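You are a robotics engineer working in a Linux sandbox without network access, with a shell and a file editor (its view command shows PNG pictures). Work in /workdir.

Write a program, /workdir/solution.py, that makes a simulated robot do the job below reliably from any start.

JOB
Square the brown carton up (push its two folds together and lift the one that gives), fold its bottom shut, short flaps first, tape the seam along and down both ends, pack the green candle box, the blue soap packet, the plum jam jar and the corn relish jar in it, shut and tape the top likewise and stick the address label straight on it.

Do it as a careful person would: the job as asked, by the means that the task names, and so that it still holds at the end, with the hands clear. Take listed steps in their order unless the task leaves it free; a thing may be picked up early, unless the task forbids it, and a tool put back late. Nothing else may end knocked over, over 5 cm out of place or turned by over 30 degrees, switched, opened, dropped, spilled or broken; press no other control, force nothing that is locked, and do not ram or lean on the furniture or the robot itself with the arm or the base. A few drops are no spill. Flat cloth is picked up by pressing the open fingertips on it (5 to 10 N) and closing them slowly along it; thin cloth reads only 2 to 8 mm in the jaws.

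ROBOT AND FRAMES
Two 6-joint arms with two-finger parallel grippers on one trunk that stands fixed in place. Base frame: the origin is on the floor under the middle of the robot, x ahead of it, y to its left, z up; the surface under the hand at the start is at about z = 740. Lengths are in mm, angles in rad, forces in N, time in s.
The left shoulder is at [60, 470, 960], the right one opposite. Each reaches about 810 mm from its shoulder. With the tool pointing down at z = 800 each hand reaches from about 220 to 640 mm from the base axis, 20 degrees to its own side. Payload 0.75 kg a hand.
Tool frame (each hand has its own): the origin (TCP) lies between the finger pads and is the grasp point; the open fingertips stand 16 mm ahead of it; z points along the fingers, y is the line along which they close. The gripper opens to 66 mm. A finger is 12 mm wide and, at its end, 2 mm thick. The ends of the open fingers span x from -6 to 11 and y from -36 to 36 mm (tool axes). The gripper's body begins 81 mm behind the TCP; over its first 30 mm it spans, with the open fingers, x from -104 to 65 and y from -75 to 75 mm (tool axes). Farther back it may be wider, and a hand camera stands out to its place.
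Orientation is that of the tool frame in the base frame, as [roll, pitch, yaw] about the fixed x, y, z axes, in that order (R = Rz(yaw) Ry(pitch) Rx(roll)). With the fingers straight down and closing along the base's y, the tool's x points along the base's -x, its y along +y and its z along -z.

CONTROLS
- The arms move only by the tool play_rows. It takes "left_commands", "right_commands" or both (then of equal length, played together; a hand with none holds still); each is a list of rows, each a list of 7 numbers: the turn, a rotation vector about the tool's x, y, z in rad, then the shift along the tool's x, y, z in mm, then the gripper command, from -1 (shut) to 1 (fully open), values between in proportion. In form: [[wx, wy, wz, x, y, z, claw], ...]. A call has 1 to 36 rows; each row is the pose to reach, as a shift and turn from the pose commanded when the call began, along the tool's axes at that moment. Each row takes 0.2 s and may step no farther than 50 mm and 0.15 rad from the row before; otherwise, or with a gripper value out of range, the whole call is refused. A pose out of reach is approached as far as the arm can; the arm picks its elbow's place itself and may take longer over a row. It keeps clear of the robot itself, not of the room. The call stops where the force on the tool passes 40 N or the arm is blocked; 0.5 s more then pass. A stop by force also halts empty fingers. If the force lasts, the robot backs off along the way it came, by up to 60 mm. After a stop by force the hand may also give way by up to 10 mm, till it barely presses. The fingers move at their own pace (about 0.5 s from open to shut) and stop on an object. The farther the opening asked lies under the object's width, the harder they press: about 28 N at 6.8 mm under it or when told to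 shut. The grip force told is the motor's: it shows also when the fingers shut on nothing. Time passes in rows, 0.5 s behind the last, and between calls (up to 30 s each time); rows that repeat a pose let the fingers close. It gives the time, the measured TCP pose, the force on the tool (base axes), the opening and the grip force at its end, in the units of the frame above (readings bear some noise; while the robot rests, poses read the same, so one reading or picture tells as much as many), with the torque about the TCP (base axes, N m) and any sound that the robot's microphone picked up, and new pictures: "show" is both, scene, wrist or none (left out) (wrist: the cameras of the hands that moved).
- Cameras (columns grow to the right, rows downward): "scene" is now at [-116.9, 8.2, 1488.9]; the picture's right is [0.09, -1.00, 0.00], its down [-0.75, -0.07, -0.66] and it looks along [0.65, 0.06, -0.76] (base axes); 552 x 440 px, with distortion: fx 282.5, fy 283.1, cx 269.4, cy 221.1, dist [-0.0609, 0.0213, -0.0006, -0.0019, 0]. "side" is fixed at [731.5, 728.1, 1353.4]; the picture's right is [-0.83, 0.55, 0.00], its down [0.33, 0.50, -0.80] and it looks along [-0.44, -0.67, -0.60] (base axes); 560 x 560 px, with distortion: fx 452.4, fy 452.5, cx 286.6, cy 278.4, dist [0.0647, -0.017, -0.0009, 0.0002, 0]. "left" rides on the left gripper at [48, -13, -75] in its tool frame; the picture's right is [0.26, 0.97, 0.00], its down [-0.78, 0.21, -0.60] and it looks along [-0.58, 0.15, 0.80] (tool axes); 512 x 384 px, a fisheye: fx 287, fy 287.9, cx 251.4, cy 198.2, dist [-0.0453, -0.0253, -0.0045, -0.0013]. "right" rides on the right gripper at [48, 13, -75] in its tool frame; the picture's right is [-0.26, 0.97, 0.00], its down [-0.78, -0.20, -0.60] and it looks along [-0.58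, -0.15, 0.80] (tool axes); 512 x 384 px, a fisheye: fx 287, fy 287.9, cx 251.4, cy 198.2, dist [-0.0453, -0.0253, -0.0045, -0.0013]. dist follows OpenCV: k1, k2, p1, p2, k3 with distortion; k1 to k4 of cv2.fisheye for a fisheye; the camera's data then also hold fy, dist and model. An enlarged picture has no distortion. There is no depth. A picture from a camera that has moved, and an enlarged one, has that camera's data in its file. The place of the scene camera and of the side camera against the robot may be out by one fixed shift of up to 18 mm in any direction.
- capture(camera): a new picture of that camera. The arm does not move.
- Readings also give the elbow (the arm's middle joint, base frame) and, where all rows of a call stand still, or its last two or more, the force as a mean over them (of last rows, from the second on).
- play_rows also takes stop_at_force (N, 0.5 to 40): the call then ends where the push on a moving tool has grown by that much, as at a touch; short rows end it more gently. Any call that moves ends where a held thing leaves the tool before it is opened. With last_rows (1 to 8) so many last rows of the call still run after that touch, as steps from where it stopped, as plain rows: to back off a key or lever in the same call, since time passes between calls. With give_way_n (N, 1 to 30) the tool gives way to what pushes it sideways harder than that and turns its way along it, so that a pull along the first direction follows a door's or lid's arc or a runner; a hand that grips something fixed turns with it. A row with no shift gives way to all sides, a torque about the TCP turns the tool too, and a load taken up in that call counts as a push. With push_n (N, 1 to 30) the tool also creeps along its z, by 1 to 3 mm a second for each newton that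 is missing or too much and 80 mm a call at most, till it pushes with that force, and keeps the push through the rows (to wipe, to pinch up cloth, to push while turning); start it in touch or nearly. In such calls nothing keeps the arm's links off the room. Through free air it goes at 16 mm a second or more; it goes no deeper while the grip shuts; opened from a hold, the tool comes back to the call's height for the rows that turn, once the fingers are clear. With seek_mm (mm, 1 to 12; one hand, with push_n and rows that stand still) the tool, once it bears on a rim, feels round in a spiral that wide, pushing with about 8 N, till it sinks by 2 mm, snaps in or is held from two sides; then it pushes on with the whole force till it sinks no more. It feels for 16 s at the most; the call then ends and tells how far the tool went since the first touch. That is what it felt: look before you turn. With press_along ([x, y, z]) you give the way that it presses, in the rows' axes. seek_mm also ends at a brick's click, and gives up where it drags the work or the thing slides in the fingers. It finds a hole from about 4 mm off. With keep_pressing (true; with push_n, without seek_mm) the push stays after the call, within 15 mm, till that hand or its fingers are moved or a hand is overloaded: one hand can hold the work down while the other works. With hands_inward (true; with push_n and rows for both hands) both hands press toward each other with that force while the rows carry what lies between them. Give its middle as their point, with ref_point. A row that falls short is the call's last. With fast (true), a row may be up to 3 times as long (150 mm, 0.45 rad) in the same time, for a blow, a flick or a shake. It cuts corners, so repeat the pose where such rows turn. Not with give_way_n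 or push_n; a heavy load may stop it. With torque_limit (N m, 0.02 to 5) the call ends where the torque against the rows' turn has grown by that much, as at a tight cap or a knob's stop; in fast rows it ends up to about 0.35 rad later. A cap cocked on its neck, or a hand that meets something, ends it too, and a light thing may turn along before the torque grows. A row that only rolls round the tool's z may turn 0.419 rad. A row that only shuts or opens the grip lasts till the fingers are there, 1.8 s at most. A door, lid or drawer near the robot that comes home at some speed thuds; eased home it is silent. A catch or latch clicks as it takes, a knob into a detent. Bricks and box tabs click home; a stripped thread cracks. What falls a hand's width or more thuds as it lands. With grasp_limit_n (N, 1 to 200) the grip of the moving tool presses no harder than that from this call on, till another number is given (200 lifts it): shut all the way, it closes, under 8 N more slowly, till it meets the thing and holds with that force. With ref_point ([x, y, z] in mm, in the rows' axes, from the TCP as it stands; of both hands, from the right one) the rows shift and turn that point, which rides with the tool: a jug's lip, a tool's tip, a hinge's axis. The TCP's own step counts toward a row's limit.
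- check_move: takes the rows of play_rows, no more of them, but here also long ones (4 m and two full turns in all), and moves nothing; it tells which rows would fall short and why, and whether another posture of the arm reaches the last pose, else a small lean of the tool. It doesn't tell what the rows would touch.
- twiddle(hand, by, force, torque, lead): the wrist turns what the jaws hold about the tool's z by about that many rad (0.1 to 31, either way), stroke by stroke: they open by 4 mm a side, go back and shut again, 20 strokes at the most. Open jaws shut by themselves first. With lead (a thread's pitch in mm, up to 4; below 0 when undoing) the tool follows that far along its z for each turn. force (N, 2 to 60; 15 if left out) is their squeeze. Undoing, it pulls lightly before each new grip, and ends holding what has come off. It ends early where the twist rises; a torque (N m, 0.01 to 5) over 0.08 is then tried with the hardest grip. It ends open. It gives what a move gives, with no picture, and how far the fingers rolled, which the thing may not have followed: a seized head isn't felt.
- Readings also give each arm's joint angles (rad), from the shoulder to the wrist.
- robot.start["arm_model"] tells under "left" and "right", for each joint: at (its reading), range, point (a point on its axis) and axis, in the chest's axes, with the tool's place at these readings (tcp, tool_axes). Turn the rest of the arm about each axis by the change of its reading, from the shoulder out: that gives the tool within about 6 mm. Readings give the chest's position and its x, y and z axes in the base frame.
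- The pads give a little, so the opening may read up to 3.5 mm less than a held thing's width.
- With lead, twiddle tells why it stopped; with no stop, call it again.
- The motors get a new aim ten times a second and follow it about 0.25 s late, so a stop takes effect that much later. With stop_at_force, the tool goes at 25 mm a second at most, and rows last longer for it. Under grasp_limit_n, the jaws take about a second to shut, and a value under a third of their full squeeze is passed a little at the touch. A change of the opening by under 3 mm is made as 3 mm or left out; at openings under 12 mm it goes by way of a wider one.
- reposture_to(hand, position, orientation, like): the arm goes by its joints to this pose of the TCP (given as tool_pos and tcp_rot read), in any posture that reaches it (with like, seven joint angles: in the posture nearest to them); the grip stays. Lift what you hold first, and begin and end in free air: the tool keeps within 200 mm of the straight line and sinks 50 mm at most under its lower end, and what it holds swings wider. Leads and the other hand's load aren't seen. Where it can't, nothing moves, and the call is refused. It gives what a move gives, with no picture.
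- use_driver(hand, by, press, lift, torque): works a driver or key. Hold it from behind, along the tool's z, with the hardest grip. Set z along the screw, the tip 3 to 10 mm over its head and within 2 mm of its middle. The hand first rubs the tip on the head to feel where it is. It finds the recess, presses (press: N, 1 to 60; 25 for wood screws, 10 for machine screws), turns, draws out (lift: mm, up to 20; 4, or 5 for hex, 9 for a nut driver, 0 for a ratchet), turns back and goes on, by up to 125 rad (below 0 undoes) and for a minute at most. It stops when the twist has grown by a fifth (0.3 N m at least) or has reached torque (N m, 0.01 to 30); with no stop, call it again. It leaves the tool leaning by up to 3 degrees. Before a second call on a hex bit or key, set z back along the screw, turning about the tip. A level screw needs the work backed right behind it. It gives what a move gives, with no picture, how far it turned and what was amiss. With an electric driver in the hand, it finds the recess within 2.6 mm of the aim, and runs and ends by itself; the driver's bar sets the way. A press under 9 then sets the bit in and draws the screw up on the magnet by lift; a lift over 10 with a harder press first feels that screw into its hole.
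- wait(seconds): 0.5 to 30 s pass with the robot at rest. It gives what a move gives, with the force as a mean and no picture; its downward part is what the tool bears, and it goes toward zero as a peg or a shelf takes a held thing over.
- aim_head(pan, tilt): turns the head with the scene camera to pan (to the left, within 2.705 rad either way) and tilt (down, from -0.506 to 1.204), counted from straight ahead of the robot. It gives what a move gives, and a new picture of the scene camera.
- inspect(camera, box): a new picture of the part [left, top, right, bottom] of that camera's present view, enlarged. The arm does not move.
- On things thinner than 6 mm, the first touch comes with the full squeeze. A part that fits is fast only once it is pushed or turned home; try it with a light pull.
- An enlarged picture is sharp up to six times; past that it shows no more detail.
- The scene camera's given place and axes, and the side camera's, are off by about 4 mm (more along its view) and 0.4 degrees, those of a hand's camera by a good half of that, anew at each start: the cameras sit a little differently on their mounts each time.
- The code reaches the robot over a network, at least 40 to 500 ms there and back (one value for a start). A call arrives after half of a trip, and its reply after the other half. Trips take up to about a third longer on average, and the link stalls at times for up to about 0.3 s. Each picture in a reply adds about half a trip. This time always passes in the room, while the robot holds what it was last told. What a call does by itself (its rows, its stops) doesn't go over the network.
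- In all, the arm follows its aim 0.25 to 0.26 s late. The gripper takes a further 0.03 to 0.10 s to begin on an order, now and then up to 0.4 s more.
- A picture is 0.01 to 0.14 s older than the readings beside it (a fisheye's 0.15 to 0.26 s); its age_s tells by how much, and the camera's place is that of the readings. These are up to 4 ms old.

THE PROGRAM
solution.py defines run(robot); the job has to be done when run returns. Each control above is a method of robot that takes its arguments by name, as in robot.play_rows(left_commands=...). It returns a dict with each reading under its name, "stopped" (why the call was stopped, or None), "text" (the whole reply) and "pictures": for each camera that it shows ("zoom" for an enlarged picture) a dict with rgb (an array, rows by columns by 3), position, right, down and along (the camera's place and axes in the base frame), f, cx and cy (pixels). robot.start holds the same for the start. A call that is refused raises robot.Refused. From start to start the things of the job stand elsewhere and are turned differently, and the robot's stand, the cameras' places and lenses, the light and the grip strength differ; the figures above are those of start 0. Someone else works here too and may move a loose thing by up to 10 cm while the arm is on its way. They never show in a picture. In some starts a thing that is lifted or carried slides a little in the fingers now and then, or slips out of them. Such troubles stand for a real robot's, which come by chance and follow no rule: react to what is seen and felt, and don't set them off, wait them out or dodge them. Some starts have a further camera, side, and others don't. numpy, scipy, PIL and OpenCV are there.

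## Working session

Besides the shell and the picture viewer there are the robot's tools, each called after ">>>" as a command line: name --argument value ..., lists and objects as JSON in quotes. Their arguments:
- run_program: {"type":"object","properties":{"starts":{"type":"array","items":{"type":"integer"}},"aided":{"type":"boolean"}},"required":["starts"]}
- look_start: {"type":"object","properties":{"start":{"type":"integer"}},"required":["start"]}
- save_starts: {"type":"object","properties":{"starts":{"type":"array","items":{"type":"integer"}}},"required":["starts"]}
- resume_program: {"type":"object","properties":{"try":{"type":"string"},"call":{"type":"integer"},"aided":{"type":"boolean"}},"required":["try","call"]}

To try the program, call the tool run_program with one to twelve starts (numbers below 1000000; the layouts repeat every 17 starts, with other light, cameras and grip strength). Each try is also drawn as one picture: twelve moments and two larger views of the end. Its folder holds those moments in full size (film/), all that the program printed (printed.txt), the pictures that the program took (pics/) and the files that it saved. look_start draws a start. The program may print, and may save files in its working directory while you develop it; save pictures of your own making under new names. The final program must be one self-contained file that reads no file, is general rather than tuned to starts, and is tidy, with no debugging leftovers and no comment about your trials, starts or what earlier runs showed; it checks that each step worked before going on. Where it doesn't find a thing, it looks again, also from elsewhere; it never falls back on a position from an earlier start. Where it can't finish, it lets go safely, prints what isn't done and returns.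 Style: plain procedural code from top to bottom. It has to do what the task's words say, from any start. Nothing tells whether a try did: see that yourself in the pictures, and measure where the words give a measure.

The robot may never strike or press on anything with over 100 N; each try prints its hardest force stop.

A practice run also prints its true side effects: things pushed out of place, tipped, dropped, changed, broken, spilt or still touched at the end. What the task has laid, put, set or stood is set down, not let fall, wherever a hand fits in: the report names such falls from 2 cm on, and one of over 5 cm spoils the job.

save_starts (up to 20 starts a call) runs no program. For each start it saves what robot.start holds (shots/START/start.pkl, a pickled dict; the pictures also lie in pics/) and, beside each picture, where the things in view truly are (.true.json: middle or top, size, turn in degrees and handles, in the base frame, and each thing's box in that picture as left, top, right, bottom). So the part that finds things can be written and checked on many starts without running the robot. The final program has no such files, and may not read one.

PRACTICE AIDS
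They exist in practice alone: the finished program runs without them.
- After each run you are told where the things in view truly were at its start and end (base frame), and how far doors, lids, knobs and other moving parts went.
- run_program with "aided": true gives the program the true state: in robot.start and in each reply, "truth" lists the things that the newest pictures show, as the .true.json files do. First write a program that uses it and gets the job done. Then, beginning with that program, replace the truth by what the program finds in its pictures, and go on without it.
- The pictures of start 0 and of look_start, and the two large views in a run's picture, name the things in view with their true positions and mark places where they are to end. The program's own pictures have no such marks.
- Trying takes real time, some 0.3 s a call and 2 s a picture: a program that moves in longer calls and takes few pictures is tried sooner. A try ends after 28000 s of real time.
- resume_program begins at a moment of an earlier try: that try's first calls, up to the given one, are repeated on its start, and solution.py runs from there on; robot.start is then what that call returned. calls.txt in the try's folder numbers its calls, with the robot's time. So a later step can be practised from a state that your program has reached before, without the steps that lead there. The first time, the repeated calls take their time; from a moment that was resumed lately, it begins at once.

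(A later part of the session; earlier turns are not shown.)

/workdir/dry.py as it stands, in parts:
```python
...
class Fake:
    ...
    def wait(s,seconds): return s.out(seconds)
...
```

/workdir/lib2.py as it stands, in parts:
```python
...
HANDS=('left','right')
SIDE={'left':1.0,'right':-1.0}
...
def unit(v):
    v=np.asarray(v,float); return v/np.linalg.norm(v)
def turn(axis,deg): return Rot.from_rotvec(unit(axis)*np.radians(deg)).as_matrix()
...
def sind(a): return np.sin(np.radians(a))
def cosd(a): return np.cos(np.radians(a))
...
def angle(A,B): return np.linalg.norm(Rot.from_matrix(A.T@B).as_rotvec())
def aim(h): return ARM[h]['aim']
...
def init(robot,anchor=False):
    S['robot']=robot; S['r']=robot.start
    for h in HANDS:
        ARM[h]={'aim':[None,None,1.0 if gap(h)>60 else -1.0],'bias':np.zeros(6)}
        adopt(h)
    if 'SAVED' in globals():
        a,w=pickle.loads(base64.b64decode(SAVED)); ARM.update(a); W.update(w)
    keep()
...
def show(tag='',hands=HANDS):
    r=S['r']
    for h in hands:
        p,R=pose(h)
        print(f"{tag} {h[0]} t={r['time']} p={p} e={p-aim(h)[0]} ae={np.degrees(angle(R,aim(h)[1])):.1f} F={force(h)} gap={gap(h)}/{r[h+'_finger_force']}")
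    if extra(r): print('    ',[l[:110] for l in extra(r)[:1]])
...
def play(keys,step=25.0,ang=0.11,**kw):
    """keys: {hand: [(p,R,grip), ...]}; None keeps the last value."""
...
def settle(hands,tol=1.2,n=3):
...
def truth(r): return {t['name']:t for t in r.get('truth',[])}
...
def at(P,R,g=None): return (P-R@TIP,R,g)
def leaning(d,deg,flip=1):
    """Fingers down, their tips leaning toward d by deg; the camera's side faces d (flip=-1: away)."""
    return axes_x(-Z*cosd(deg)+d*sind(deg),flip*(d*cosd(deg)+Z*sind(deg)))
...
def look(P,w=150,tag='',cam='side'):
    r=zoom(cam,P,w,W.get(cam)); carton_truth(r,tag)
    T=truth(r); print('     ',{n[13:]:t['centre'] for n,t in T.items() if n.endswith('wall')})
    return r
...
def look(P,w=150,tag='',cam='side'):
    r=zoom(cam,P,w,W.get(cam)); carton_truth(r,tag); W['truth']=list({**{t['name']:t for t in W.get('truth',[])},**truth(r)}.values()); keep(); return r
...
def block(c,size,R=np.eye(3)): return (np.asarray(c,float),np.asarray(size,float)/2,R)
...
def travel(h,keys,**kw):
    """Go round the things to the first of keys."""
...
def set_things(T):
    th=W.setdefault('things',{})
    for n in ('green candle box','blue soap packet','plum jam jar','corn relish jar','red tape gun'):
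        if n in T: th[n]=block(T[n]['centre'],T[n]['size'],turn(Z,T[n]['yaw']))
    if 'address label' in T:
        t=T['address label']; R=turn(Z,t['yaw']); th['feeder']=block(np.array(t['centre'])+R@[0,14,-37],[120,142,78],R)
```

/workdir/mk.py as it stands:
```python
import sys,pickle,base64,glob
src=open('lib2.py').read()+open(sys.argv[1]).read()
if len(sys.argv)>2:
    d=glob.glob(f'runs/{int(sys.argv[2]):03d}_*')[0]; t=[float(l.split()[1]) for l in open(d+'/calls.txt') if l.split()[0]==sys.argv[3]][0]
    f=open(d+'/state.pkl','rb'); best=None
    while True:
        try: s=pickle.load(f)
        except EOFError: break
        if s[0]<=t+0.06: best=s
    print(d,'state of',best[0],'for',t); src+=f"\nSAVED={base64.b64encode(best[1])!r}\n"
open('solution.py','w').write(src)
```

View /workdir/start0/pics/000_side.png

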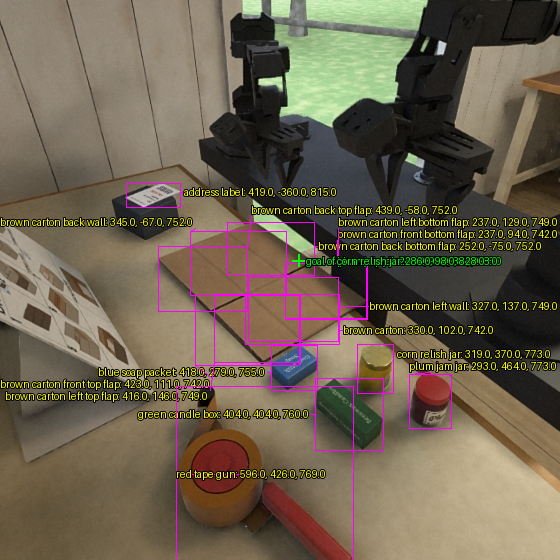

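```bash
cd /workdir && ls runs/032_start3 runs/032_start3/pics runs/032_start3/film; cat runs/032_start3/printed.txt | cut -c1-260; cat tmp/mont.py; cat dry.py
```

```text
runs/032_start3:
calls.txt
film
film.png
pics
printed.txt
solution.py
state.pkl

runs/032_start3/film:
00_62s.png
01_67s.png
02_67s.png
03_77s.png
04_84s.png
05_93s.png
06_93s.png
07_100s.png
08_107s.png
09_113s.png
10_113s.png
11_117s.png

runs/032_start3/pics:
040_zoom.json
040_zoom.png
051_zoom.json
051_zoom.png
055_zoom.json
055_zoom.png
057_zoom.json
057_zoom.png
060_zoom.json
060_zoom.png
063_zoom.json
063_zoom.png
066_zoom.json
066_zoom.png
068_zoom.json
068_zoom.png
070_zoom.json
070_zoom.png
073_zoom.json
073_zoom.png
075_zoom.json
075_zoom.png
 TRUTH c=[419.0, -149.0, 742.0] yaw=-88.0 tilt=0 z=[740.0, 745.0]  bbf=0 btf=0 bw=80 lbf=0 ltf=0 lw=100 rbf=-0 rtf=-0 rw=100
beside l t=86.8 p=[384.7   9.7 806.7] e=[-0.7 -0.6 -1.5] ae=0.5 F=[ 4.  -2.6 -4.1] gap=0.0/17.9
beside r t=86.8 p=[ 407.  -261.4  908.6] e=[ 1.9  4.6 10. ] ae=1.2 F=[ 1.8 -0.5 14.2] gap=48.8/6.8
 TRUTH c=[418.0, -150.0, 742.0] yaw=-88.0 tilt=0 z=[740.0, 743.0]  bbf=0 btf=0 bw=86 lbf=0 ltf=0 lw=94 rbf=-0 rtf=-0 rw=94
clamp l t=93.5 p=[388.1 -18.1 803.1] e=[ 1.7  0.6 -5.1] ae=0.9 F=[-3.   6.4  1.5] gap=0.0/17.8
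clamp r t=93.5 p=[ 399.  -282.   858.2] e=[1.3 1.8 1.4] ae=0.9 F=[-3.9 -3.3  6.6] gap=0.0/19.2
 TRUTH c=[418.0, -176.0, 742.0] yaw=-87.0 tilt=0 z=[740.0, 743.0]  bbf=0 bw=72 fbf=0 lbf=0 ltf=0 lw=108 rbf=-0 rtf=-0 rw=108
lifted l t=97.2 p=[362.9  75.1 918.8] e=[ 0.2  1.1 -6.8] ae=0.9 F=[ 2.7  0.8 -5.2] gap=0.0/18.2
lifted r t=97.2 p=[ 399.  -194.   971.4] e=[-0.3  0.   0.8] ae=0.3 F=[-0.3 -4.6 -3.3] gap=0.0/18.4
 TRUTH c=[315.0, -94.0, 861.0] yaw=-90.0 tilt=53 z=[808.0, 913.0]  bbf=0 bw=75 fbf=0 lbf=-0 ltf=-0 lw=105 rbf=-0 rtf=-0 rw=105
rolled l t=100.3 p=[376.8  75.  969.3] e=[ 1.8  1.  -3.7] ae=0.4 F=[-1.7  4.4 -4. ] gap=0.0/18.7
rolled r t=100.3 p=[ 436.1 -195.2  972.3] e=[ 1.1 -1.2 -0.7] ae=0.4 F=[-3.7 -4.4  0.1] gap=0.0/18.8
 TRUTH c=[314.0, -90.0, 910.0] yaw=-87.0 tilt=77 z=[857.0, 964.0]  bbf=0 bw=74 fbf=0 lbf=-0 ltf=-0 lw=106 rbf=-0 rtf=-0 rw=106
down l t=104.8 p=[355.9 113.4 903.1] e=[ 0.9 -0.6  2.1] ae=0.3 F=[-4.4  5.9  4.6] gap=0.0/18.6
down r t=104.8 p=[ 417.8 -156.9  903.2] e=[ 2.8 -2.9  2.2] ae=0.6 F=[-2.  -6.9  5. ] gap=0.0/18.9
 TRUTH c=[281.0, -53.0, 876.0] yaw=-87.0 tilt=90 z=[826.0, 927.0]  bbf=0 bw=76 fbf=0 lbf=-0 ltf=-0 lw=104 rbf=-0 rtf=-0 rw=104
 TRUTH c=[280.0, -57.0, 917.0] yaw=-86.0 tilt=85 z=[864.0, 970.0]  bbf=0 btf=1 bw=73 lbf=-0 ltf=0 lw=107 rbf=-0 rtf=-0 rw=107
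fold 45 l t=110.1 p=[352.2  98.9 930.9] e=[ 0.2 -0.1 -2.6] ae=0.5 F=[-1.1  3.5 -3.2] gap=56.6/0.1
fold 45 r t=110.1 p=[ 413.3 -139.3  934.3] e=[ 1.3 -0.3  0.8] ae=0.7 F=[ 0.2 -2.7 -2.2] gap=57.3/0.6
 TRUTH c=[307.0, -75.0, 861.0] yaw=-104.0 tilt=52 z=[805.0, 918.0]  bbf=0 btf=1 bw=50 lbf=-0 ltf=0 lw=130 rbf=-0 rtf=-0 rw=130
fold 90 l t=112.8 p=[355.1  86.4 930. ] e=[3.1 1.  4.3] ae=1.1 F=[-4.1  8.2  3.7] gap=45.2/0.0
fold 90 r t=112.8 p=[ 413.4 -128.4  923.4] e=[ 1.4 -3.  -2.3] ae=1.0 F=[-1.8 -5.5 -0.9] gap=45.6/0.1
 TRUTH c=[224.0, -40.0, 876.0] yaw=-114.0 tilt=90 z=[826.0, 927.0]  bbf=8 btf=1 bw=78 fbf=0 lbf=0 ltf=-0 lw=102 rbf=-0 rw=102
fold 135 l t=115.6 p=[398.1 111.7 951.1] e=[46.1 33.1 39.5] ae=8.5 F=[ 1.5 29.8 23.8] gap=31.2/0.0
fold 135 r t=115.6 p=[ 432.2 -136.7  927.3] e=[ 20.2 -18.1  15.7] ae=1.9 F=[  4.6 -18.9  10.8] gap=30.8/0.0
 TRUTH c=[250.0, -62.0, 875.0] yaw=-129.0 tilt=90 z=[825.0, 926.0]  bbf=10 btf=0 bw=45 fbf=0 lbf=-5 ltf=-0 lw=135 rbf=-0 rw=135
!! 116.7 ['stopped in row 1 (left hand): the force on the tool passed its limit at 40 N (the readings are from after the stop); the commanded pose is now the measured one']
 TRUTH c=[248.0, -57.0, 876.0] yaw=-128.0 tilt=90 z=[826.0, 927.0]  bbf=7 btf=1 bw=47 fbf=0 lbf=-3 ltf=-0 lw=133 rbf=-0 rw=133
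import sys
from PIL import Image, ImageDraw
def mont(files,cols,out='tmp/m.png',scale=1.0,label=True):
    ims=[Image.open(f).convert('RGB') for f in files]
    if scale!=1: ims=[i.resize((int(i.width*scale),int(i.height*scale)),Image.LANCZOS) for i in ims]
    W=max(i.width for i in ims);H=max(i.height for i in ims)
    rows=(len(ims)+cols-1)//cols
    M=Image.new('RGB',(W*cols,H*rows))
    for k,(im,f) in enumerate(zip(ims,files)):
        if label: ImageDraw.Draw(im).text((3,3),f.split('/')[-1],fill=(255,255,0))
        M.paste(im,((k%cols)*W,(k//cols)*H))
    M.save(out)
if __name__=='__main__':
    mont(sys.argv[3:],int(sys.argv[1]),scale=float(sys.argv[2]))
"""Kinematics-only stand-in for the robot: python3 dry.py START [file]"""
import sys,pickle,json,glob,runpy,copy,numpy as np
from scipy.spatial.transform import Rotation as Rot
import lib2 as K
class Fake:
    class Refused(Exception): pass
    def __init__(s,n):
        s.start=pickle.load(open(f'shots/{n}/start.pkl','rb')); T={}
        for f in glob.glob(f'shots/{n}/pics/*.true.json'):
            for t in json.load(open(f))['things']: T[t['name']]=t
        s.start['truth']=list(T.values()); s.r=dict(s.start); s.calls=0; s.log=[]
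        s.cmd={h:(np.array(s.r[h+'_tool_pos']),K.rpy(s.r[h+'_tcp_rot'])) for h in K.HANDS}
        s.q={h:np.delete(np.array(s.r[h+'_joint angles']),2) for h in K.HANDS}
        s.slack={h:np.zeros(6) for h in K.HANDS}; s.qc={h:s.q[h].copy() for h in K.HANDS}
    def out(s,dt=0.1):
        s.calls+=1; s.r=dict(s.r); s.r['time']=round(s.r['time']+dt,1); s.r['stopped']=None; s.r['text']=''; return s.r
    def play_rows(s,**kw):
        r=s.out(0)
        for h in K.HANDS:
            rows=kw.get(h+'_commands')
            if not rows: continue
            assert len(rows)<=36
            p0,R0=s.cmd[h]
            for row in rows:
                p=p0+R0@row[3:6]; R=R0@Rot.from_rotvec(row[:3]).as_matrix()
                q=K.ik(h,p,R,s.qc[h])
                if q is None: print('DRY: out of reach',h,p); continue
                if np.abs(q-s.qc[h]).max()>0.5: print('DRY: jump',h,p,(q-s.qc[h]).round(2).tolist())
                s.qc[h]=q; w,sag=K.play_of(q); s.q[h]=np.clip(s.q[h],q+sag-w,q+sag+w); s.log.append((h,s.q[h].copy()))
            s.cmd[h]=(p,R); pm,Rm=K.fk(h,s.q[h])
            if pm[2]<757: pm[2]=757
            r[h+'_tool_pos']=pm.tolist(); r[h+'_tcp_rot']=Rot.from_matrix(Rm).as_euler('xyz').tolist()
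            r[h+'_joint angles']=np.insert(s.q[h],2,0).tolist(); r[h+'_finger_gap']=max(33*(1+rows[-1][6]),0); n=len(rows)
        r['time']=round(r['time']+0.2*n+0.6,1)
        return r
    def wait(s,seconds): return s.out(seconds)
    def capture(s,camera): return s.out()
    def inspect(s,camera,box):
        r=s.out(); r['pictures']=dict(r['pictures'],zoom=r['pictures'][camera]); return r
    def aim_head(s,pan,tilt): return s.out()
if __name__=='__main__':
    import base64,os
    R=Fake(int(sys.argv[1])); M=runpy.run_path(sys.argv[2] if len(sys.argv)>2 else 'solution.py')
    if 'SAVED' in M:
        a,w=pickle.loads(base64.b64decode(M['SAVED']))
        if 'truth' in w: R.start['truth']=R.r['truth']=w['truth']
        for h in K.HANDS:
            R.cmd[h]=a[h]['cmd']; R.q[h]=a[h]['q'].copy(); R.qc[h]=a[h]['q'].copy(); p,Rm=K.fk(h,R.q[h])
            for r in (R.start,R.r): r[h+'_tool_pos']=p.tolist(); r[h+'_tcp_rot']=Rot.from_matrix(Rm).as_euler('xyz').tolist(); r[h+'_joint angles']=np.insert(R.q[h],2,0).tolist()
    try: M['run'](R)
    finally:
        if os.path.exists('state.pkl'): os.remove('state.pkl')
    print('DRY done',R.calls,'calls',R.r['time'],'s')
```

```bash
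cd /workdir && python3 tmp/mont.py 3 0.8 runs/032_start3/pics/0{55,57,60,63,66,68}_zoom.png
```

```text
(no output)
```

View /workdir/tmp/m.png

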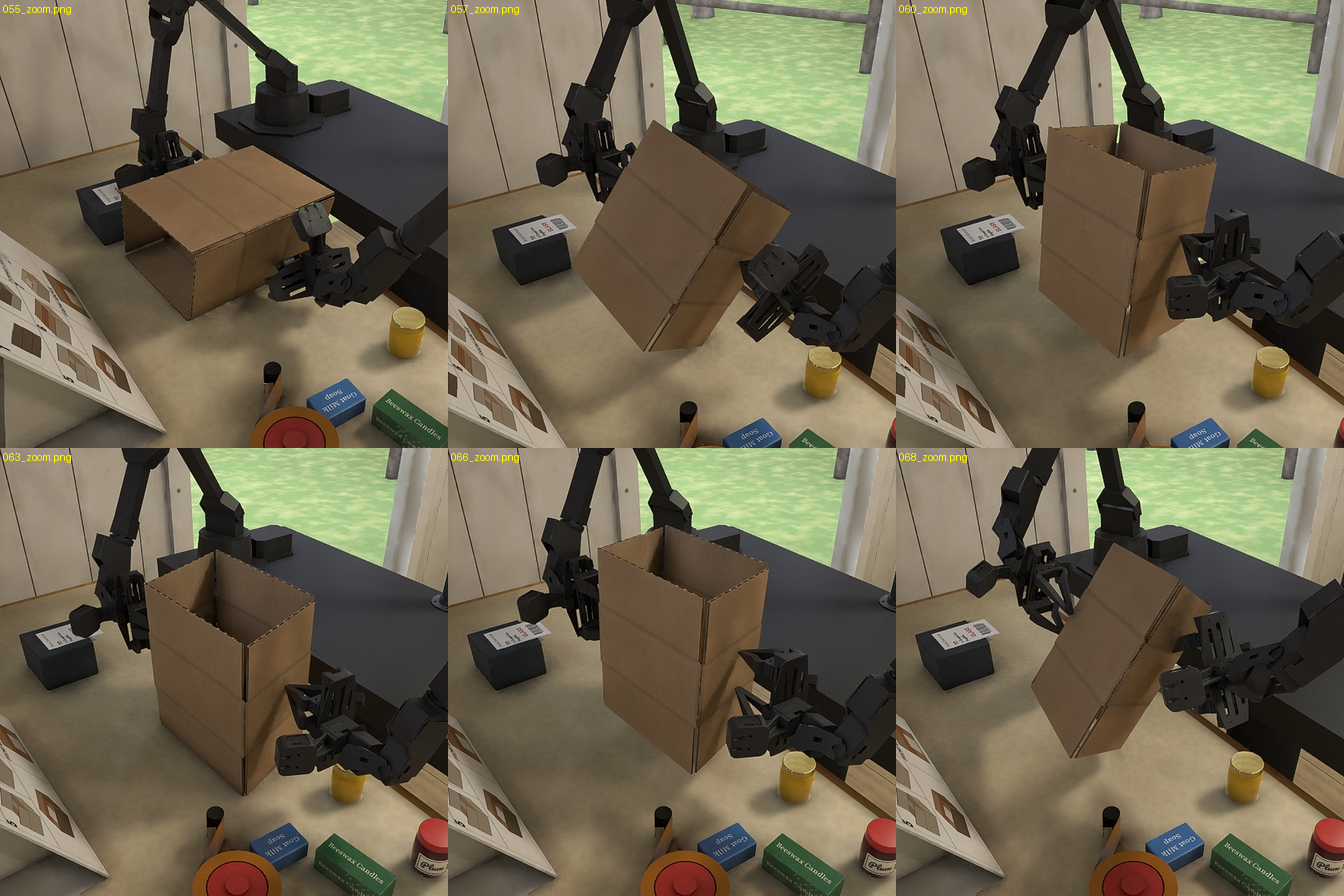

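```bash
cd /workdir
cat >> lib2.py <<'E'
def tube(r=None,tag=''):
    """Standing tube from the truth: centre, long direction u, end wall direction d, angle."""
    T=truth(look(W.get('C',np.array([380,-30,873.])),200,tag)); t=T['brown carton']; y=np.radians(t['yaw']); u=-np.array([np.cos(y),np.sin(y),0]); n=np.cross(u,Z)
    lw=T['brown carton left wall']['now']; d=-u*cosd(lw)+n*sind(lw); C=np.array(t['centre'])+85*d; W['C']=C
    return C,u,d,lw
E
cat > e3.py <<'E'
def run(robot):
    init(robot); W['C']=np.array([380,-30,873.])
    p={h:aim(h)[0].copy() for h in HANDS}; d=unit(p['left']-p['right'])
    for sq in (-6,10,22):
        play({h:[(p[h]-SIDE[h]*sq*d,)] for h in HANDS},step=5); show(f'sq {sq}'); tube()
    for sq in (0,-12,-40):
        play({h:[(p[h]-SIDE[h]*sq*d,)] for h in HANDS},step=5); show(f'sq {sq}'); tube()
    robot.wait(seconds=10); print(tube())
E
python3 mk.py e3.py 032 45
```

```text
runs/032_start3 state of 104.8 for 104.9
```

>>> resume_program --try "032_start3" --call 45 --aided true

```text
start 3: the program ran to its end; ended at 126 s after 14 calls; force stops 0; side effects: none; picture: runs/033_start3/film.png
truly, at the start (base frame, mm): brown carton middle [415.0, 5.0, 742.0], turned -90.0 degrees; green candle box middle [415.0, 325.0, 760.0], turned 98.0 degrees; brown carton inside top [370.0, 5.0, 828.0], turned -90.0 degrees; blue soap packet middle [410.0, 198.0, 755.0], turned -4.0 degrees; plum jam jar middle [311.0, 368.0, 773.0], turned 159.0 degrees; corn relish jar middle [305.0, 205.0, 773.0], turned -90.0 degrees; address label middle [495.0, -400.0, 815.0], turned -90.0 degrees; red tape gun middle [550.0, 306.0, 769.0], turned -82.0 degrees; brown carton front bottom flap middle [321.0, 5.0, 742.0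], turned to 0.0 degrees (shut 90.0, open 0.0); brown carton left bottom flap middle [325.0, 40.0, 749.0], turned to 0.0 degrees (shut 90.0, open 0.0); brown carton back bottom flap middle [321.0, -165.0, 752.0], turned to 0.0 degrees (shut 90.0, open 0.0); brown carton left wall middle [415.0, 40.0, 749.0], turned to 2.0 degrees (shut 90.0, open 0.0); brown carton back wall middle [415.0, -165.0, 752.0], turned to 178.0 degrees (shut 90.0, open 0.0); brown carton left top flap middle [505.0, 40.0, 749.0], turned to 0.0 degrees (shut 90.0, open 0.0); brown carton front top flap middle [509.0, 5.0, 742.0], turned to 0.0 degrees (shut 90.0, open 0.0); brown carton back top flap middle [509.0, -165.0, 752.0], turned to 0.0 degrees (shut 90.0, open 0.0)
truly, at the end (base frame, mm): brown carton middle [279.0, -27.0, 876.0], turned -92.0 degrees; green candle box middle [415.0, 325.0, 760.0], turned 98.0 degrees; brown carton inside top [366.0, -30.0, 921.0], turned -92.0 degrees; blue soap packet middle [468.0, 235.0, 755.0], turned -4.0 degrees; plum jam jar middle [311.0, 368.0, 773.0], turned 159.0 degrees; corn relish jar middle [305.0, 205.0, 773.0], turned -90.0 degrees; address label middle [495.0, -400.0, 815.0], turned -90.0 degrees; brown carton left wall middle [370.0, 99.0, 876.0], turned to 94.9 degrees (shut 90.0, open 0.0); brown carton right wall middle [362.0, -144.0, 876.0], turned to 94.9 degrees (shut 90.0, open 0.0); brown carton left bottom flap middle [370.0, 99.0, 966.0], turned to -0.0 degrees (shut 90.0, open 0.0); brown carton right bottom flap middle [362.0, -144.0, 966.0], turned to -0.0 degrees (shut 90.0, open 0.0); brown carton left top flap middle [370.0, 99.0, 787.0], turned to -0.0 degrees (shut 90.0, open 0.0); brown carton right top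 flap middle [362.0, -144.0, 787.0], turned to -0.0 degrees (shut 90.0, open 0.0); brown carton back wall middle [453.0, -18.0, 876.0], turned to 85.1 degrees (shut 90.0, open 0.0); brown carton back bottom flap middle [453.0, -18.0, 970.0], turned to 0.0 degrees (shut 90.0, open 0.0); brown carton front bottom flap middle [279.0, -27.0, 970.0], turned to 0.2 degrees (shut 90.0, open 0.0)
truly, parts that move: brown carton front bottom flap turns from 90 (shut) to 0 (open) degrees: 0 at the start, 0 to 0.2 on the way, 0.2 at the end; brown carton left bottom flap turns from 90 (shut) to 0 (open) degrees: 0 at the start, 0 to 0 on the way, -0 at the end; brown carton back bottom flap turns from 90 (shut) to 0 (open) degrees: 0 at the start, 0 to 0 on the way, 0 at the end; brown carton left wall turns from 90 (shut) to 0 (open) degrees: 2 at the start, 2 to 135 on the way, 94.9 at the end; brown carton back wall turns from 90 (shut) to 0 (open) degrees: 178 at the start, 45 to 178 on the way, 85.1 at the end; brown carton left top flap turns from 90 (shut) to 0 (open) degrees: 0 at the start, 0 to 0 on the way, -0 at the end; brown carton front top flap turns from 90 (shut) to 0 (open) degrees: 0 at the start, 0 to 0 on the way, 0 at the end; brown carton back top flap turns from 90 (shut) to 0 (open) degrees: 0 at the start, 0 to 0 on the way, 0 at the end
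sq -6 l t=106.0 p=[353.6 118.6 899.1] e=[-0.1 -1.3 -1.9] ae=0.5 F=[ 3.4 -2.  -3.7] gap=0.0/18.2
sq -6 r t=106.0 p=[ 415.2 -160.2  900.8] e=[-1.1 -0.3 -0.2] ae=0.3 F=[2.1 0.3 0.3] gap=0.0/18.8
 TRUTH c=[274.0, -34.0, 876.0] yaw=-87.0 tilt=90 z=[826.0, 927.0]  bbf=0 bw=87 fbf=0 lbf=-0 ltf=-0 lw=93 rbf=-0 rtf=-0 rw=93
sq 10 l t=107.7 p=[359.2 105.3 898.9] e=[ 2.   1.1 -2.1] ae=0.7 F=[-4.1  9.4  2.7] gap=0.0/18.1
sq 10 r t=107.7 p=[ 419.4 -148.5  900.2] e=[ 6.6 -4.3 -0.8] ae=1.2 F=[-2.3 -8.1  3.1] gap=0.0/18.8
 TRUTH c=[304.0, -90.0, 876.0] yaw=-86.0 tilt=90 z=[826.0, 927.0]  bbf=0 bw=52 fbf=0 lbf=-0 ltf=-0 lw=128 rbf=-0 rtf=-0 rw=128
sq 22 l t=109.2 p=[361.6  94.4 898.6] e=[ 1.8  1.9 -2.4] ae=0.8 F=[-6.4 11.8  4.2] gap=0.0/18.2
sq 22 r t=109.2 p=[ 416.8 -137.5  899.1] e=[ 6.6 -5.  -1.9] ae=1.4 F=[ -1.7 -10.6   1.9] gap=0.0/18.5
 TRUTH c=[311.0, -86.0, 876.0] yaw=-92.0 tilt=90 z=[826.0, 927.0]  bbf=0 bw=45 fbf=0 lbf=-0 ltf=-0 lw=135 rbf=-0 rtf=-0 rw=135
sq 0 l t=111.0 p=[354.3 112.9 899.7] e=[-0.7 -1.1 -1.3] ae=0.8 F=[ 3.3 -2.4 -4.3] gap=0.0/17.6
sq 0 r t=111.0 p=[ 413.  -152.7  899.9] e=[-2.   1.3 -1.1] ae=0.6 F=[ 3.6  1.1 -3.2] gap=0.0/18.9
 TRUTH c=[283.0, -43.0, 876.0] yaw=-95.0 tilt=90 z=[826.0, 927.0]  bbf=0 bw=72 fbf=0 lbf=-0 ltf=-0 lw=108 rbf=-0 rtf=-0 rw=108
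sq -12 l t=112.5 p=[351.3 123.9 900.2] e=[-1.1 -1.8 -0.8] ae=0.6 F=[ 3.5 -2.4 -4. ] gap=0.0/18.3
sq -12 r t=112.5 p=[ 414.5 -163.9  900.8] e=[-3.1  1.8 -0.2] ae=0.6 F=[ 4.2  2.1 -4. ] gap=0.0/19.0
 TRUTH c=[279.0, -27.0, 876.0] yaw=-92.0 tilt=90 z=[826.0, 927.0]  bbf=0 bw=85 fbf=0 lbf=-0 ltf=-0 lw=95 rbf=-0 rtf=-0 rw=95
sq -40 l t=114.7 p=[345.  152.  899.3] e=[-1.3 -1.  -1.7] ae=0.6 F=[ 2.4 -1.9 -4.6] gap=0.0/18.6
sq -40 r t=114.7 p=[ 420.9 -191.7  901.2] e=[-2.8  1.3  0.2] ae=0.6 F=[ 4.2  1.2 -4.5] gap=0.0/19.3
 TRUTH c=[279.0, -27.0, 876.0] yaw=-92.0 tilt=90 z=[826.0, 927.0]  bbf=0 bw=85 fbf=0 lbf=-0 ltf=-0 lw=95 rbf=-0 rtf=-0 rw=95
 TRUTH c=[279.0, -27.0, 876.0] yaw=-92.0 tilt=90 z=[826.0, 927.0]  bbf=0 bw=85 fbf=0 lbf=-0 ltf=-0 lw=95 rbf=-0 rtf=-0 rw=95
(array([363.9, -22.7, 876. ]), array([ 0.,  1., -0.]), array([1. , 0.1, 0. ]), 94.9)
```

```bash
cd /workdir
cat > e4.py <<'E'
def flap(C,out,half,zh,r,f,lean,flip=-1,along=0):
    P=C+out*half+Z*zh+r*(-out*sind(f)+Z*cosd(f))+2*(out*cosd(f)+Z*sind(f))+along*np.cross(Z,out)
    R=leaning(-out,lean,flip); return (P-R@[2,0,16],R,-1)
def run(robot):
    init(robot); C,u,d,lw=tube(); n=np.cross(u,Z)
    set_things({t['name']:t for t in W['truth']}); W['things']['carton']=block(C,[244,174,271],np.column_stack([u,np.cross(Z,u),Z]))
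    def keys(h,fs,out=0): return [flap(C+SIDE[h]*u*out,SIDE[h]*u,120,47,np.interp(f,[0,90],[62,50]),f,35) for f in fs]
    for h in HANDS: travel(h,keys(h,[0],25)+keys(h,range(0,136,15)))
    settle(HANDS); show('beside')
    last=0
    for f in (45,90,115,135):
        play({h:keys(h,np.linspace(last,f,4)) for h in HANDS},step=8); show(f'fold {f}'); tube(); last=f
    play({h:[(aim(h)[0]-aim(h)[1][:,2]*120,)] for h in HANDS},step=15); tube()
    robot.wait(seconds=10); tube()
E
tail -2 runs/033_start3/calls.txt; python3 mk.py e4.py 033 $(tail -1 runs/033_start3/calls.txt | cut -d' ' -f1) && python3 dry.py 3 | tail -5
```

```text
58 125.5 s wait
59 125.7 s inspect
runs/033_start3 state of 114.7 for 125.7
     ['']
 TRUTH c=[279.0, -27.0, 876.0] yaw=-92.0 tilt=90 z=[826.0, 927.0]  bbf=0 btf=0 bw=85 fbf=0 lbf=-0 ltf=-0 lw=95 rbf=-0 rtf=-0 rw=95
 TRUTH c=[279.0, -27.0, 876.0] yaw=-92.0 tilt=90 z=[826.0, 927.0]  bbf=0 btf=0 bw=85 fbf=0 lbf=-0 ltf=-0 lw=95 rbf=-0 rtf=-0 rw=95
 TRUTH c=[279.0, -27.0, 876.0] yaw=-92.0 tilt=90 z=[826.0, 927.0]  bbf=0 btf=0 bw=85 fbf=0 lbf=-0 ltf=-0 lw=95 rbf=-0 rtf=-0 rw=95
DRY done 15 calls 29.5 s
```

>>> resume_program --try "033_start3" --call 59 --aided true

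```text
start 3: the program ran to its end; ended at 159 s after 17 calls; force stops 0; side effects: none; picture: runs/034_start3/film.png
truly, at the start (base frame, mm): brown carton middle [415.0, 5.0, 742.0], turned -90.0 degrees; green candle box middle [415.0, 325.0, 760.0], turned 98.0 degrees; brown carton inside top [370.0, 5.0, 828.0], turned -90.0 degrees; blue soap packet middle [410.0, 198.0, 755.0], turned -4.0 degrees; plum jam jar middle [311.0, 368.0, 773.0], turned 159.0 degrees; corn relish jar middle [305.0, 205.0, 773.0], turned -90.0 degrees; address label middle [495.0, -400.0, 815.0], turned -90.0 degrees; red tape gun middle [550.0, 306.0, 769.0], turned -82.0 degrees; brown carton front bottom flap middle [321.0, 5.0, 742.0], turned to 0.0 degrees (shut 90.0, open 0.0); brown carton left bottom flap middle [325.0, 40.0, 749.0], turned to 0.0 degrees (shut 90.0, open 0.0); brown carton back bottom flap middle [321.0, -165.0, 752.0], turned to 0.0 degrees (shut 90.0, open 0.0); brown carton left wall middle [415.0, 40.0, 749.0], turned to 2.0 degrees (shut 90.0, open 0.0); brown carton back wall middle [415.0, -165.0, 752.0], turned to 178.0 degrees (shut 90.0, open 0.0); brown carton left top flap middle [505.0, 40.0, 749.0], turned to 0.0 degrees (shut 90.0, open 0.0); brown carton front top flap middle [509.0, 5.0, 742.0], turned to 0.0 degrees (shut 90.0, open 0.0); brown carton back top flap middle [509.0, -165.0, 752.0], turned to 0.0 degrees (shut 90.0, open 0.0)
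truly, at the end (base frame, mm): brown carton middle [276.0, -15.0, 876.0], turned -91.0 degrees; green candle box middle [415.0, 325.0, 760.0], turned 98.0 degrees; brown carton inside top [363.0, -17.0, 921.0], turned -91.0 degrees; blue soap packet middle [468.0, 235.0, 755.0], turned -4.0 degrees; plum jam jar middle [311.0, 368.0, 773.0], turned 159.0 degrees; corn relish jar middle [305.0, 205.0, 773.0], turned -90.0 degrees; address label middle [495.0, -400.0, 815.0], turned -90.0 degrees; brown carton left bottom flap middle [363.0, 61.0, 937.0], turned to 71.1 degrees (shut 90.0, open 0.0); brown carton right bottom flap middle [363.0, -101.0, 938.0], turned to 70.5 degrees (shut 90.0, open 0.0); brown carton left wall middle [366.0, 102.0, 876.0], turned to 88.0 degrees (shut 90.0, open 0.0); brown carton right wall middle [361.0, -142.0, 876.0], turned to 88.0 degrees (shut 90.0, open 0.0); brown carton front bottom flap middle [275.0, -15.0, 970.0], turned to -1.5 degrees (shut 90.0, open 0.0); brown carton back bottom flap middle [451.0, -25.0, 970.0], turned to -1.5 degrees (shut 90.0, open 0.0); brown carton left top flap middle [366.0, 102.0, 787.0], turned to -0.0 degrees (shut 90.0, open 0.0); brown carton back wall middle [450.0, -25.0, 876.0], turned to 92.0 degrees (shut 90.0, open 0.0); brown carton right top flap middle [361.0, -142.0, 787.0], turned to -0.0 degrees (shut 90.0, open 0.0)
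truly, parts that move: brown carton front bottom flap turns from 90 (shut) to 0 (open) degrees: 0 at the start, -1.5 to 0.2 on the way, -1.5 at the end; brown carton left bottom flap turns from 90 (shut) to 0 (open) degrees: 0 at the start, 0 to 132.5 on the way, 71.1 at the end; brown carton back bottom flap turns from 90 (shut) to 0 (open) degrees: 0 at the start, -1.5 to 0 on the way, -1.5 at the end; brown carton left wall turns from 90 (shut) to 0 (open) degrees: 2 at the start, 2 to 135 on the way, 88 at the end; brown carton back wall turns from 90 (shut) to 0 (open) degrees: 178 at the start, 45 to 178 on the way, 92 at the end; brown carton left top flap turns from 90 (shut) to 0 (open) degrees: 0 at the start, 0 to 0 on the way, -0 at the end; brown carton front top flap turns from 90 (shut) to 0 (open) degrees: 0 at the start, 0 to 0 on the way, 0 at the end; brown carton back top flap turns from 90 (shut) to 0 (open) degrees: 0 at the start, 0 to 0.5 on the way, 0.5 at the end
 TRUTH c=[279.0, -27.0, 876.0] yaw=-92.0 tilt=90 z=[826.0, 927.0]  bbf=0 bw=85 fbf=0 lbf=-0 ltf=-0 lw=95 rbf=-0 rtf=-0 rw=95
beside l t=137.4 p=[368.9 131.  999.2] e=[-0.4 -0.7 -0.1] ae=0.2 F=[-3.8  2.7 -1.7] gap=0.0/18.1
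beside r t=137.4 p=[ 358.6 -177.1  999.2] e=[ 0.1  0.  -0.1] ae=0.3 F=[-3.5 -2.1 -0.5] gap=0.0/18.5
fold 45 l t=140.0 p=[371.8  69.1 980.1] e=[4.8 2.5 1.8] ae=0.7 F=[-3.8  8.3  1.7] gap=0.0/18.5
fold 45 r t=140.0 p=[ 362.8 -113.2  979.6] e=[ 2.  -1.2  1.3] ae=0.7 F=[-3.2 -7.5  0.8] gap=0.0/19.3
 TRUTH c=[279.0, -26.0, 876.0] yaw=-92.0 tilt=90 z=[826.0, 927.0]  bbf=-1 bw=86 fbf=-1 lbf=48 ltf=-0 lw=94 rbf=46 rtf=-0 rw=94
fold 90 l t=142.3 p=[368.9  52.9 946. ] e=[ 2.3 -1.9  6.7] ae=1.1 F=[ 2.  -1.1  5.9] gap=0.0/18.2
fold 90 r t=142.3 p=[361.7 -97.3 942.5] e=[0.5 2.9 3.2] ae=0.4 F=[2.1 0.4 6.2] gap=0.0/18.9
 TRUTH c=[277.0, -25.0, 876.0] yaw=-91.0 tilt=90 z=[826.0, 927.0]  bbf=-2 bw=88 fbf=-2 lbf=92 ltf=-0 lw=92 rbf=90 rtf=-0 rw=92
fold 115 l t=144.0 p=[367.2  55.3 923.6] e=[ 0.5 -3.3  5.7] ae=0.8 F=[ 0.7 -2.3  5.2] gap=0.0/18.3
fold 115 r t=144.0 p=[ 361.7 -100.1  921.2] e=[0.6 3.9 3.3] ae=0.6 F=[1.2 2.2 5.8] gap=0.0/19.1
 TRUTH c=[277.0, -25.0, 876.0] yaw=-91.0 tilt=90 z=[826.0, 927.0]  bbf=-2 bw=88 fbf=-2 lbf=118 ltf=-0 lw=92 rbf=115 rtf=-0 rw=92
fold 135 l t=145.6 p=[368.2  61.1 911.8] e=[ 1.1 -6.9  8.5] ae=1.3 F=[ 1.8 -6.3 10.7] gap=0.0/18.6
fold 135 r t=145.6 p=[ 360.9 -108.8  907.1] e=[0.2 4.6 3.8] ae=0.8 F=[1.4 4.9 7.1] gap=0.0/19.0
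 TRUTH c=[277.0, -25.0, 876.0] yaw=-91.0 tilt=90 z=[826.0, 927.0]  bbf=-2 bw=88 fbf=-2 lbf=132 ltf=-0 lw=92 rbf=133 rtf=-0 rw=92
 TRUTH c=[276.0, -15.0, 876.0] yaw=-91.0 tilt=90 z=[826.0, 927.0]  bbf=-2 bw=92 fbf=-2 lbf=71 ltf=-0 lw=88 rbf=70 rtf=-0 rw=88
 TRUTH c=[276.0, -15.0, 876.0] yaw=-91.0 tilt=90 z=[826.0, 927.0]  bbf=-2 bw=92 fbf=-2 lbf=71 ltf=-0 lw=88 rbf=70 rtf=-0 rw=88
```

```bash
cd /workdir; tail -1 runs/034_start3/calls.txt; python3 tmp/mont.py 2 1 $(ls runs/034_start3/pics/*.png | tail -3 | head -2)
```

```text
76 159.2 s inspect
```

View /workdir/tmp/m.png

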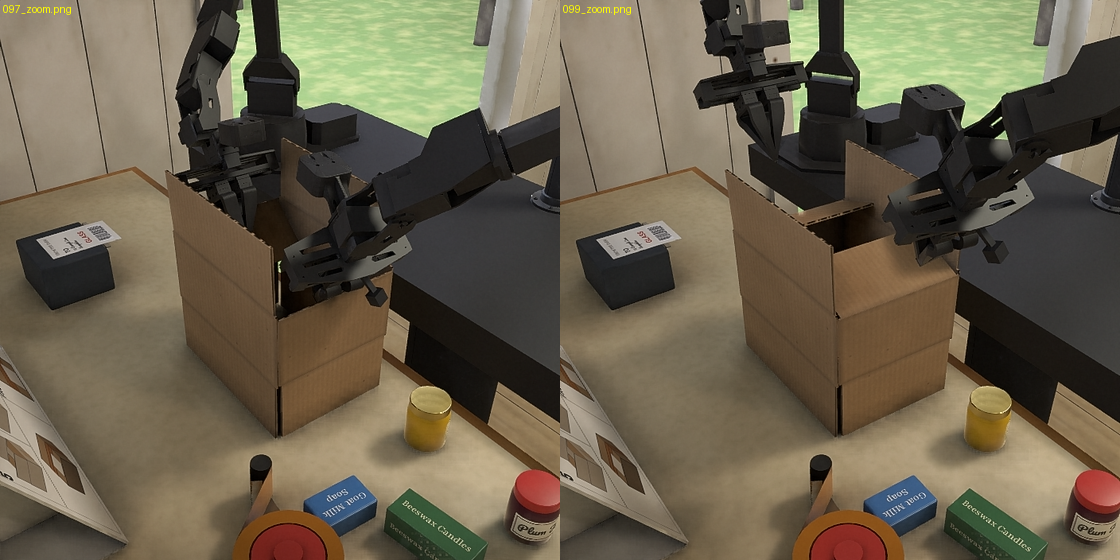

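```bash
cd /workdir && cat >> lib2.py <<'E'
def flap(C,out,half,zh,r,f,R,along=0):
    P=C+out*half+Z*zh+r*(-out*sind(f)+Z*cosd(f))+2*(out*cosd(f)+Z*sind(f))+along*np.cross(Z,out)
    return (P-R@[2,0,16],R,-1)
def box_block(C,u,size=(244,174,271)): W['things']['carton']=block(C,size,np.column_stack([u,np.cross(Z,u),Z]))
def heading(yaw): return turn(Z,-yaw)@Y
E
cat > e5.py <<'E'
def run(robot):
    init(robot); C,u,d,lw=tube(); y0=np.degrees(np.arctan2(u[0],u[1])); box_block(C,u)
    def ends(h,C,yaw,out): return at(C+SIDE[h]*heading(yaw)*(122+out),leaning(-SIDE[h]*heading(yaw*0.5),55,-1),-1)
    D=np.array([345,-20,876.]); Y1=60
    K={h:[ends(h,C,y0,25),ends(h,C,y0,-3)]+[ends(h,C+(D-C)*t,y0+(Y1-y0)*t,-3) for t in np.linspace(0,1,7)]+[ends(h,D,Y1,30)] for h in HANDS}
    for h in HANDS: travel(h,K[h])
    play({h:K[h][1:] for h in HANDS},step=14); C,u,d,lw=tube(); box_block(C,u); n=np.cross(Z,u)
    def keys(h,fs,out=0): return [flap(C+SIDE[h]*n*out,SIDE[h]*n,87,51,62,f,leaning(-SIDE[h]*heading(-10),35,1)) for f in fs]
    for h in HANDS: travel(h,keys(h,[0],25)+keys(h,range(0,91,15)))
    settle(HANDS); show('beside')
    last=0
    for f in (15,40,70,93):
        play({h:keys(h,np.linspace(last,f,4)) for h in HANDS},step=8); show(f'fold {f}'); tube(); last=f
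    play({h:[(aim(h)[0]+Z*50+SIDE[h]*n*10,),(aim(h)[0]+Z*100+SIDE[h]*n*70,)] for h in HANDS},step=15); tube()
E
python3 mk.py e5.py 034 76 && python3 dry.py 3 | tail -3 | cut -c1-200
```

```text
runs/034_start3 state of 148.2 for 159.2
 TRUTH c=[276.0, -15.0, 876.0] yaw=-91.0 tilt=90 z=[826.0, 927.0]  bbf=-2 btf=0 bw=92 fbf=-2 lbf=71 ltf=-0 lw=88 rbf=70 rtf=-0 rw=88
 TRUTH c=[276.0, -15.0, 876.0] yaw=-91.0 tilt=90 z=[826.0, 927.0]  bbf=-2 btf=0 bw=92 fbf=-2 lbf=71 ltf=-0 lw=88 rbf=70 rtf=-0 rw=88
DRY done 20 calls 58.5 s
```

>>> resume_program --try "034_start3" --call 76 --aided true

```text
start 3: the program crashed; ended at 200 s after 9 calls; force stops 0; side effects: none; picture: runs/035_start3/film.png
truly, at the start (base frame, mm): brown carton middle [415.0, 5.0, 742.0], turned -90.0 degrees; green candle box middle [415.0, 325.0, 760.0], turned 98.0 degrees; brown carton inside top [370.0, 5.0, 828.0], turned -90.0 degrees; blue soap packet middle [410.0, 198.0, 755.0], turned -4.0 degrees; plum jam jar middle [311.0, 368.0, 773.0], turned 159.0 degrees; corn relish jar middle [305.0, 205.0, 773.0], turned -90.0 degrees; address label middle [495.0, -400.0, 815.0], turned -90.0 degrees; red tape gun middle [550.0, 306.0, 769.0], turned -82.0 degrees; brown carton front bottom flap middle [321.0, 5.0, 742.0], turned to 0.0 degrees (shut 90.0, open 0.0); brown carton left bottom flap middle [325.0, 40.0, 749.0], turned to 0.0 degrees (shut 90.0, open 0.0); brown carton back bottom flap middle [321.0, -165.0, 752.0], turned to 0.0 degrees (shut 90.0, open 0.0); brown carton left wall middle [415.0, 40.0, 749.0], turned to 2.0 degrees (shut 90.0, open 0.0); brown carton back wall middle [415.0, -165.0, 752.0], turned to 178.0 degrees (shut 90.0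, open 0.0); brown carton left top flap middle [505.0, 40.0, 749.0], turned to 0.0 degrees (shut 90.0, open 0.0); brown carton front top flap middle [509.0, 5.0, 742.0], turned to 0.0 degrees (shut 90.0, open 0.0); brown carton back top flap middle [509.0, -165.0, 752.0], turned to 0.0 degrees (shut 90.0, open 0.0)
truly, at the end (base frame, mm): brown carton middle [335.0, -11.0, 876.0], turned -144.0 degrees; green candle box middle [415.0, 325.0, 760.0], turned 98.0 degrees; brown carton inside top [386.0, -81.0, 921.0], turned -144.0 degrees; blue soap packet middle [468.0, 235.0, 755.0], turned -4.0 degrees; plum jam jar middle [311.0, 368.0, 773.0], turned 159.0 degrees; corn relish jar middle [305.0, 205.0, 773.0], turned -90.0 degrees; address label middle [495.0, -400.0, 815.0], turned -90.0 degrees; brown carton front bottom flap middle [334.0, -10.0, 970.0], turned to -1.5 degrees (shut 90.0, open 0.0); brown carton left bottom flap middle [447.0, -34.0, 937.0], turned to 71.1 degrees (shut 90.0, open 0.0); brown carton right bottom flap middle [319.0, -133.0, 938.0], turned to 70.5 degrees (shut 90.0, open 0.0); brown carton left wall middle [481.0, -11.0, 876.0], turned to 87.2 degrees (shut 90.0, open 0.0); brown carton back bottom flap middle [432.0, -156.0, 970.0], turned to -1.5 degrees (shut 90.0, open 0.0); brown carton right wall middle [285.0, -156.0, 876.0], turned to 87.2 degrees (shut 90.0, open 0.0); brown carton front top flap middle [335.0, -12.0, 783.0], turned to 1.1 degrees (shut 90.0, open 0.0); brown carton back wall middle [431.0, -155.0, 876.0], turned to 92.8 degrees (shut 90.0, open 0.0); brown carton left top flap middle [481.0, -11.0, 787.0], turned to -0.0 degrees (shut 90.0, open 0.0)
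truly, parts that move: brown carton front bottom flap turns from 90 (shut) to 0 (open) degrees: 0 at the start, -1.5 to 0.2 on the way, -1.5 at the end; brown carton left bottom flap turns from 90 (shut) to 0 (open) degrees: 0 at the start, 0 to 132.5 on the way, 71.1 at the end; brown carton back bottom flap turns from 90 (shut) to 0 (open) degrees: 0 at the start, -1.5 to 0 on the way, -1.5 at the end; brown carton left wall turns from 90 (shut) to 0 (open) degrees: 2 at the start, 2 to 94.9 on the way, 87.2 at the end; brown carton back wall turns from 90 (shut) to 0 (open) degrees: 178 at the start, 85.1 to 178 on the way, 92.8 at the end; brown carton left top flap turns from 90 (shut) to 0 (open) degrees: 0 at the start, 0 to 0 on the way, -0 at the end; brown carton front top flap turns from 90 (shut) to 0 (open) degrees: 0 at the start, 0 to 1.5 on the way, 1.1 at the end; brown carton back top flap turns from 90 (shut) to 0 (open) degrees: 0 at the start, 0 to 0.5 on the way, 0.5 at the end
 TRUTH c=[276.0, -15.0, 876.0] yaw=-91.0 tilt=90 z=[826.0, 927.0]  bbf=-2 bw=92 fbf=-2 lbf=71 ltf=-0 lw=88 rbf=70 rtf=-0 rw=88
 TRUTH c=[335.0, -11.0, 876.0] yaw=-144.0 tilt=90 z=[826.0, 927.0]  bw=93 fbf=-2 ftf=1 lbf=71 ltf=-0 lw=87 rbf=70 rtf=-0 rw=87
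!! 199.4 ["right hand out of reach, approached as far as the arm can: row 23 (row 23: the arm can't take that pose from this posture; short by 14.0 mm and 0.052 rad)"]
Traceback (most recent call last):
  File "solution.py", line 306, in run
    for h in HANDS: travel(h,keys(h,[0],25)+keys(h,range(0,91,15)))
                    ~~~~~~^^^^^^^^^^^^^^^^^^^^^^^^^^^^^^^^^^^^^^^^^
  File "solution.py", line 281, in travel
    return play({h:[(*fk(h,q),g) for q in best[2]]},step=48,ang=0.14,**kw)
  File "solution.py", line 116, in play
    r=S['r']=S['robot'].play_rows(**args)
             ~~~~~~~~~~~~~~~~~~~~^^^^^^^^
Refused: row 1 steps farther than a row can; nothing moved
```

View /workdir/runs/035_start3/film.png

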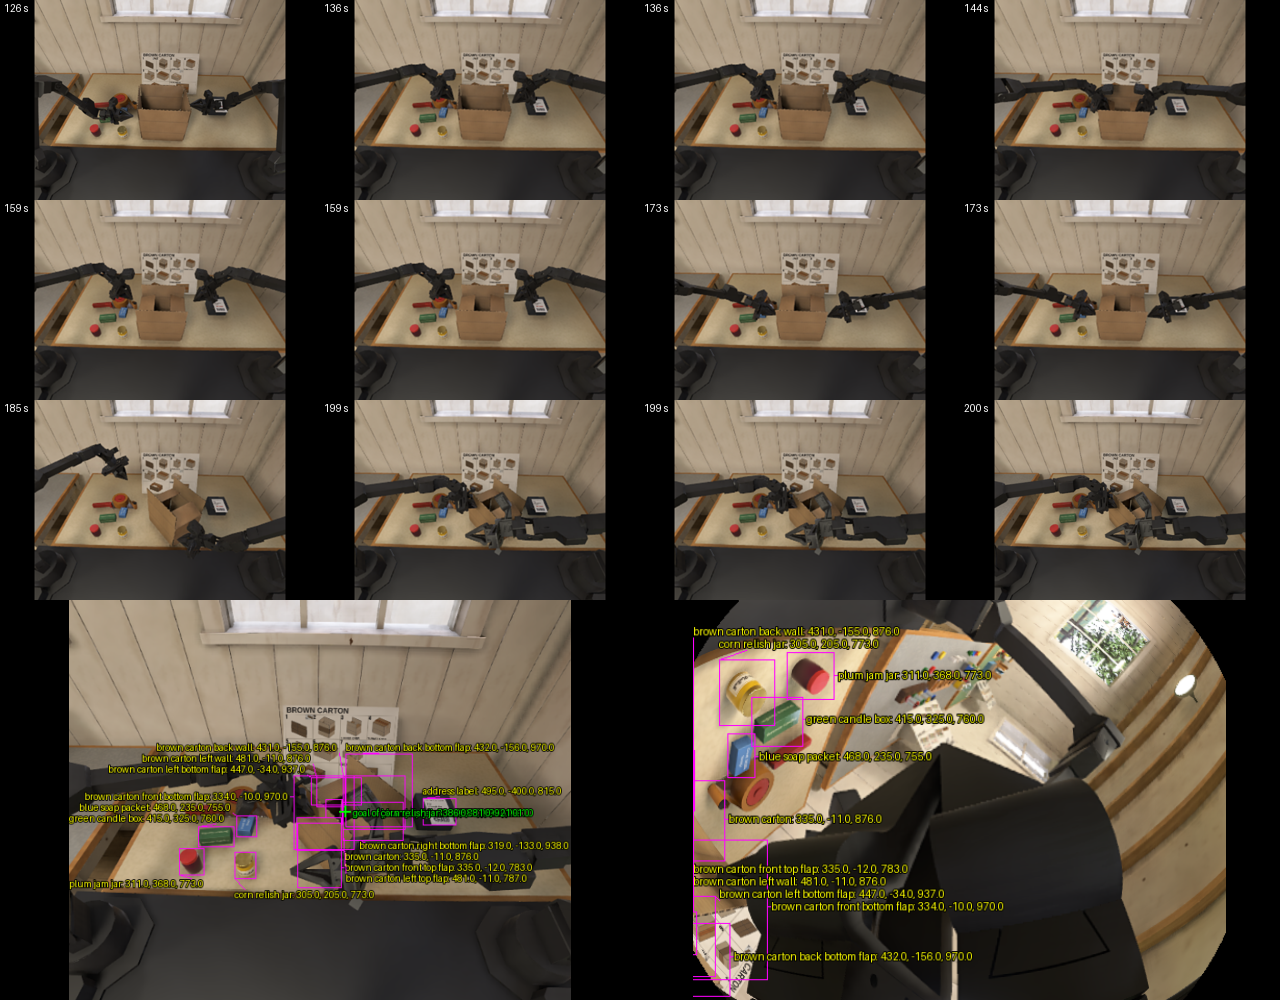

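```bash
cd /workdir && tail -10 runs/035_start3/calls.txt
```

```text
75 159.1 s wait
76 159.2 s inspect
77 159.4 s inspect
78 164.4 s play_rows
79 172.6 s play_rows
80 176.9 s play_rows
81 177.1 s inspect
82 185.2 s play_rows
83 192.7 s play_rows
84 199.4 s play_rows
```

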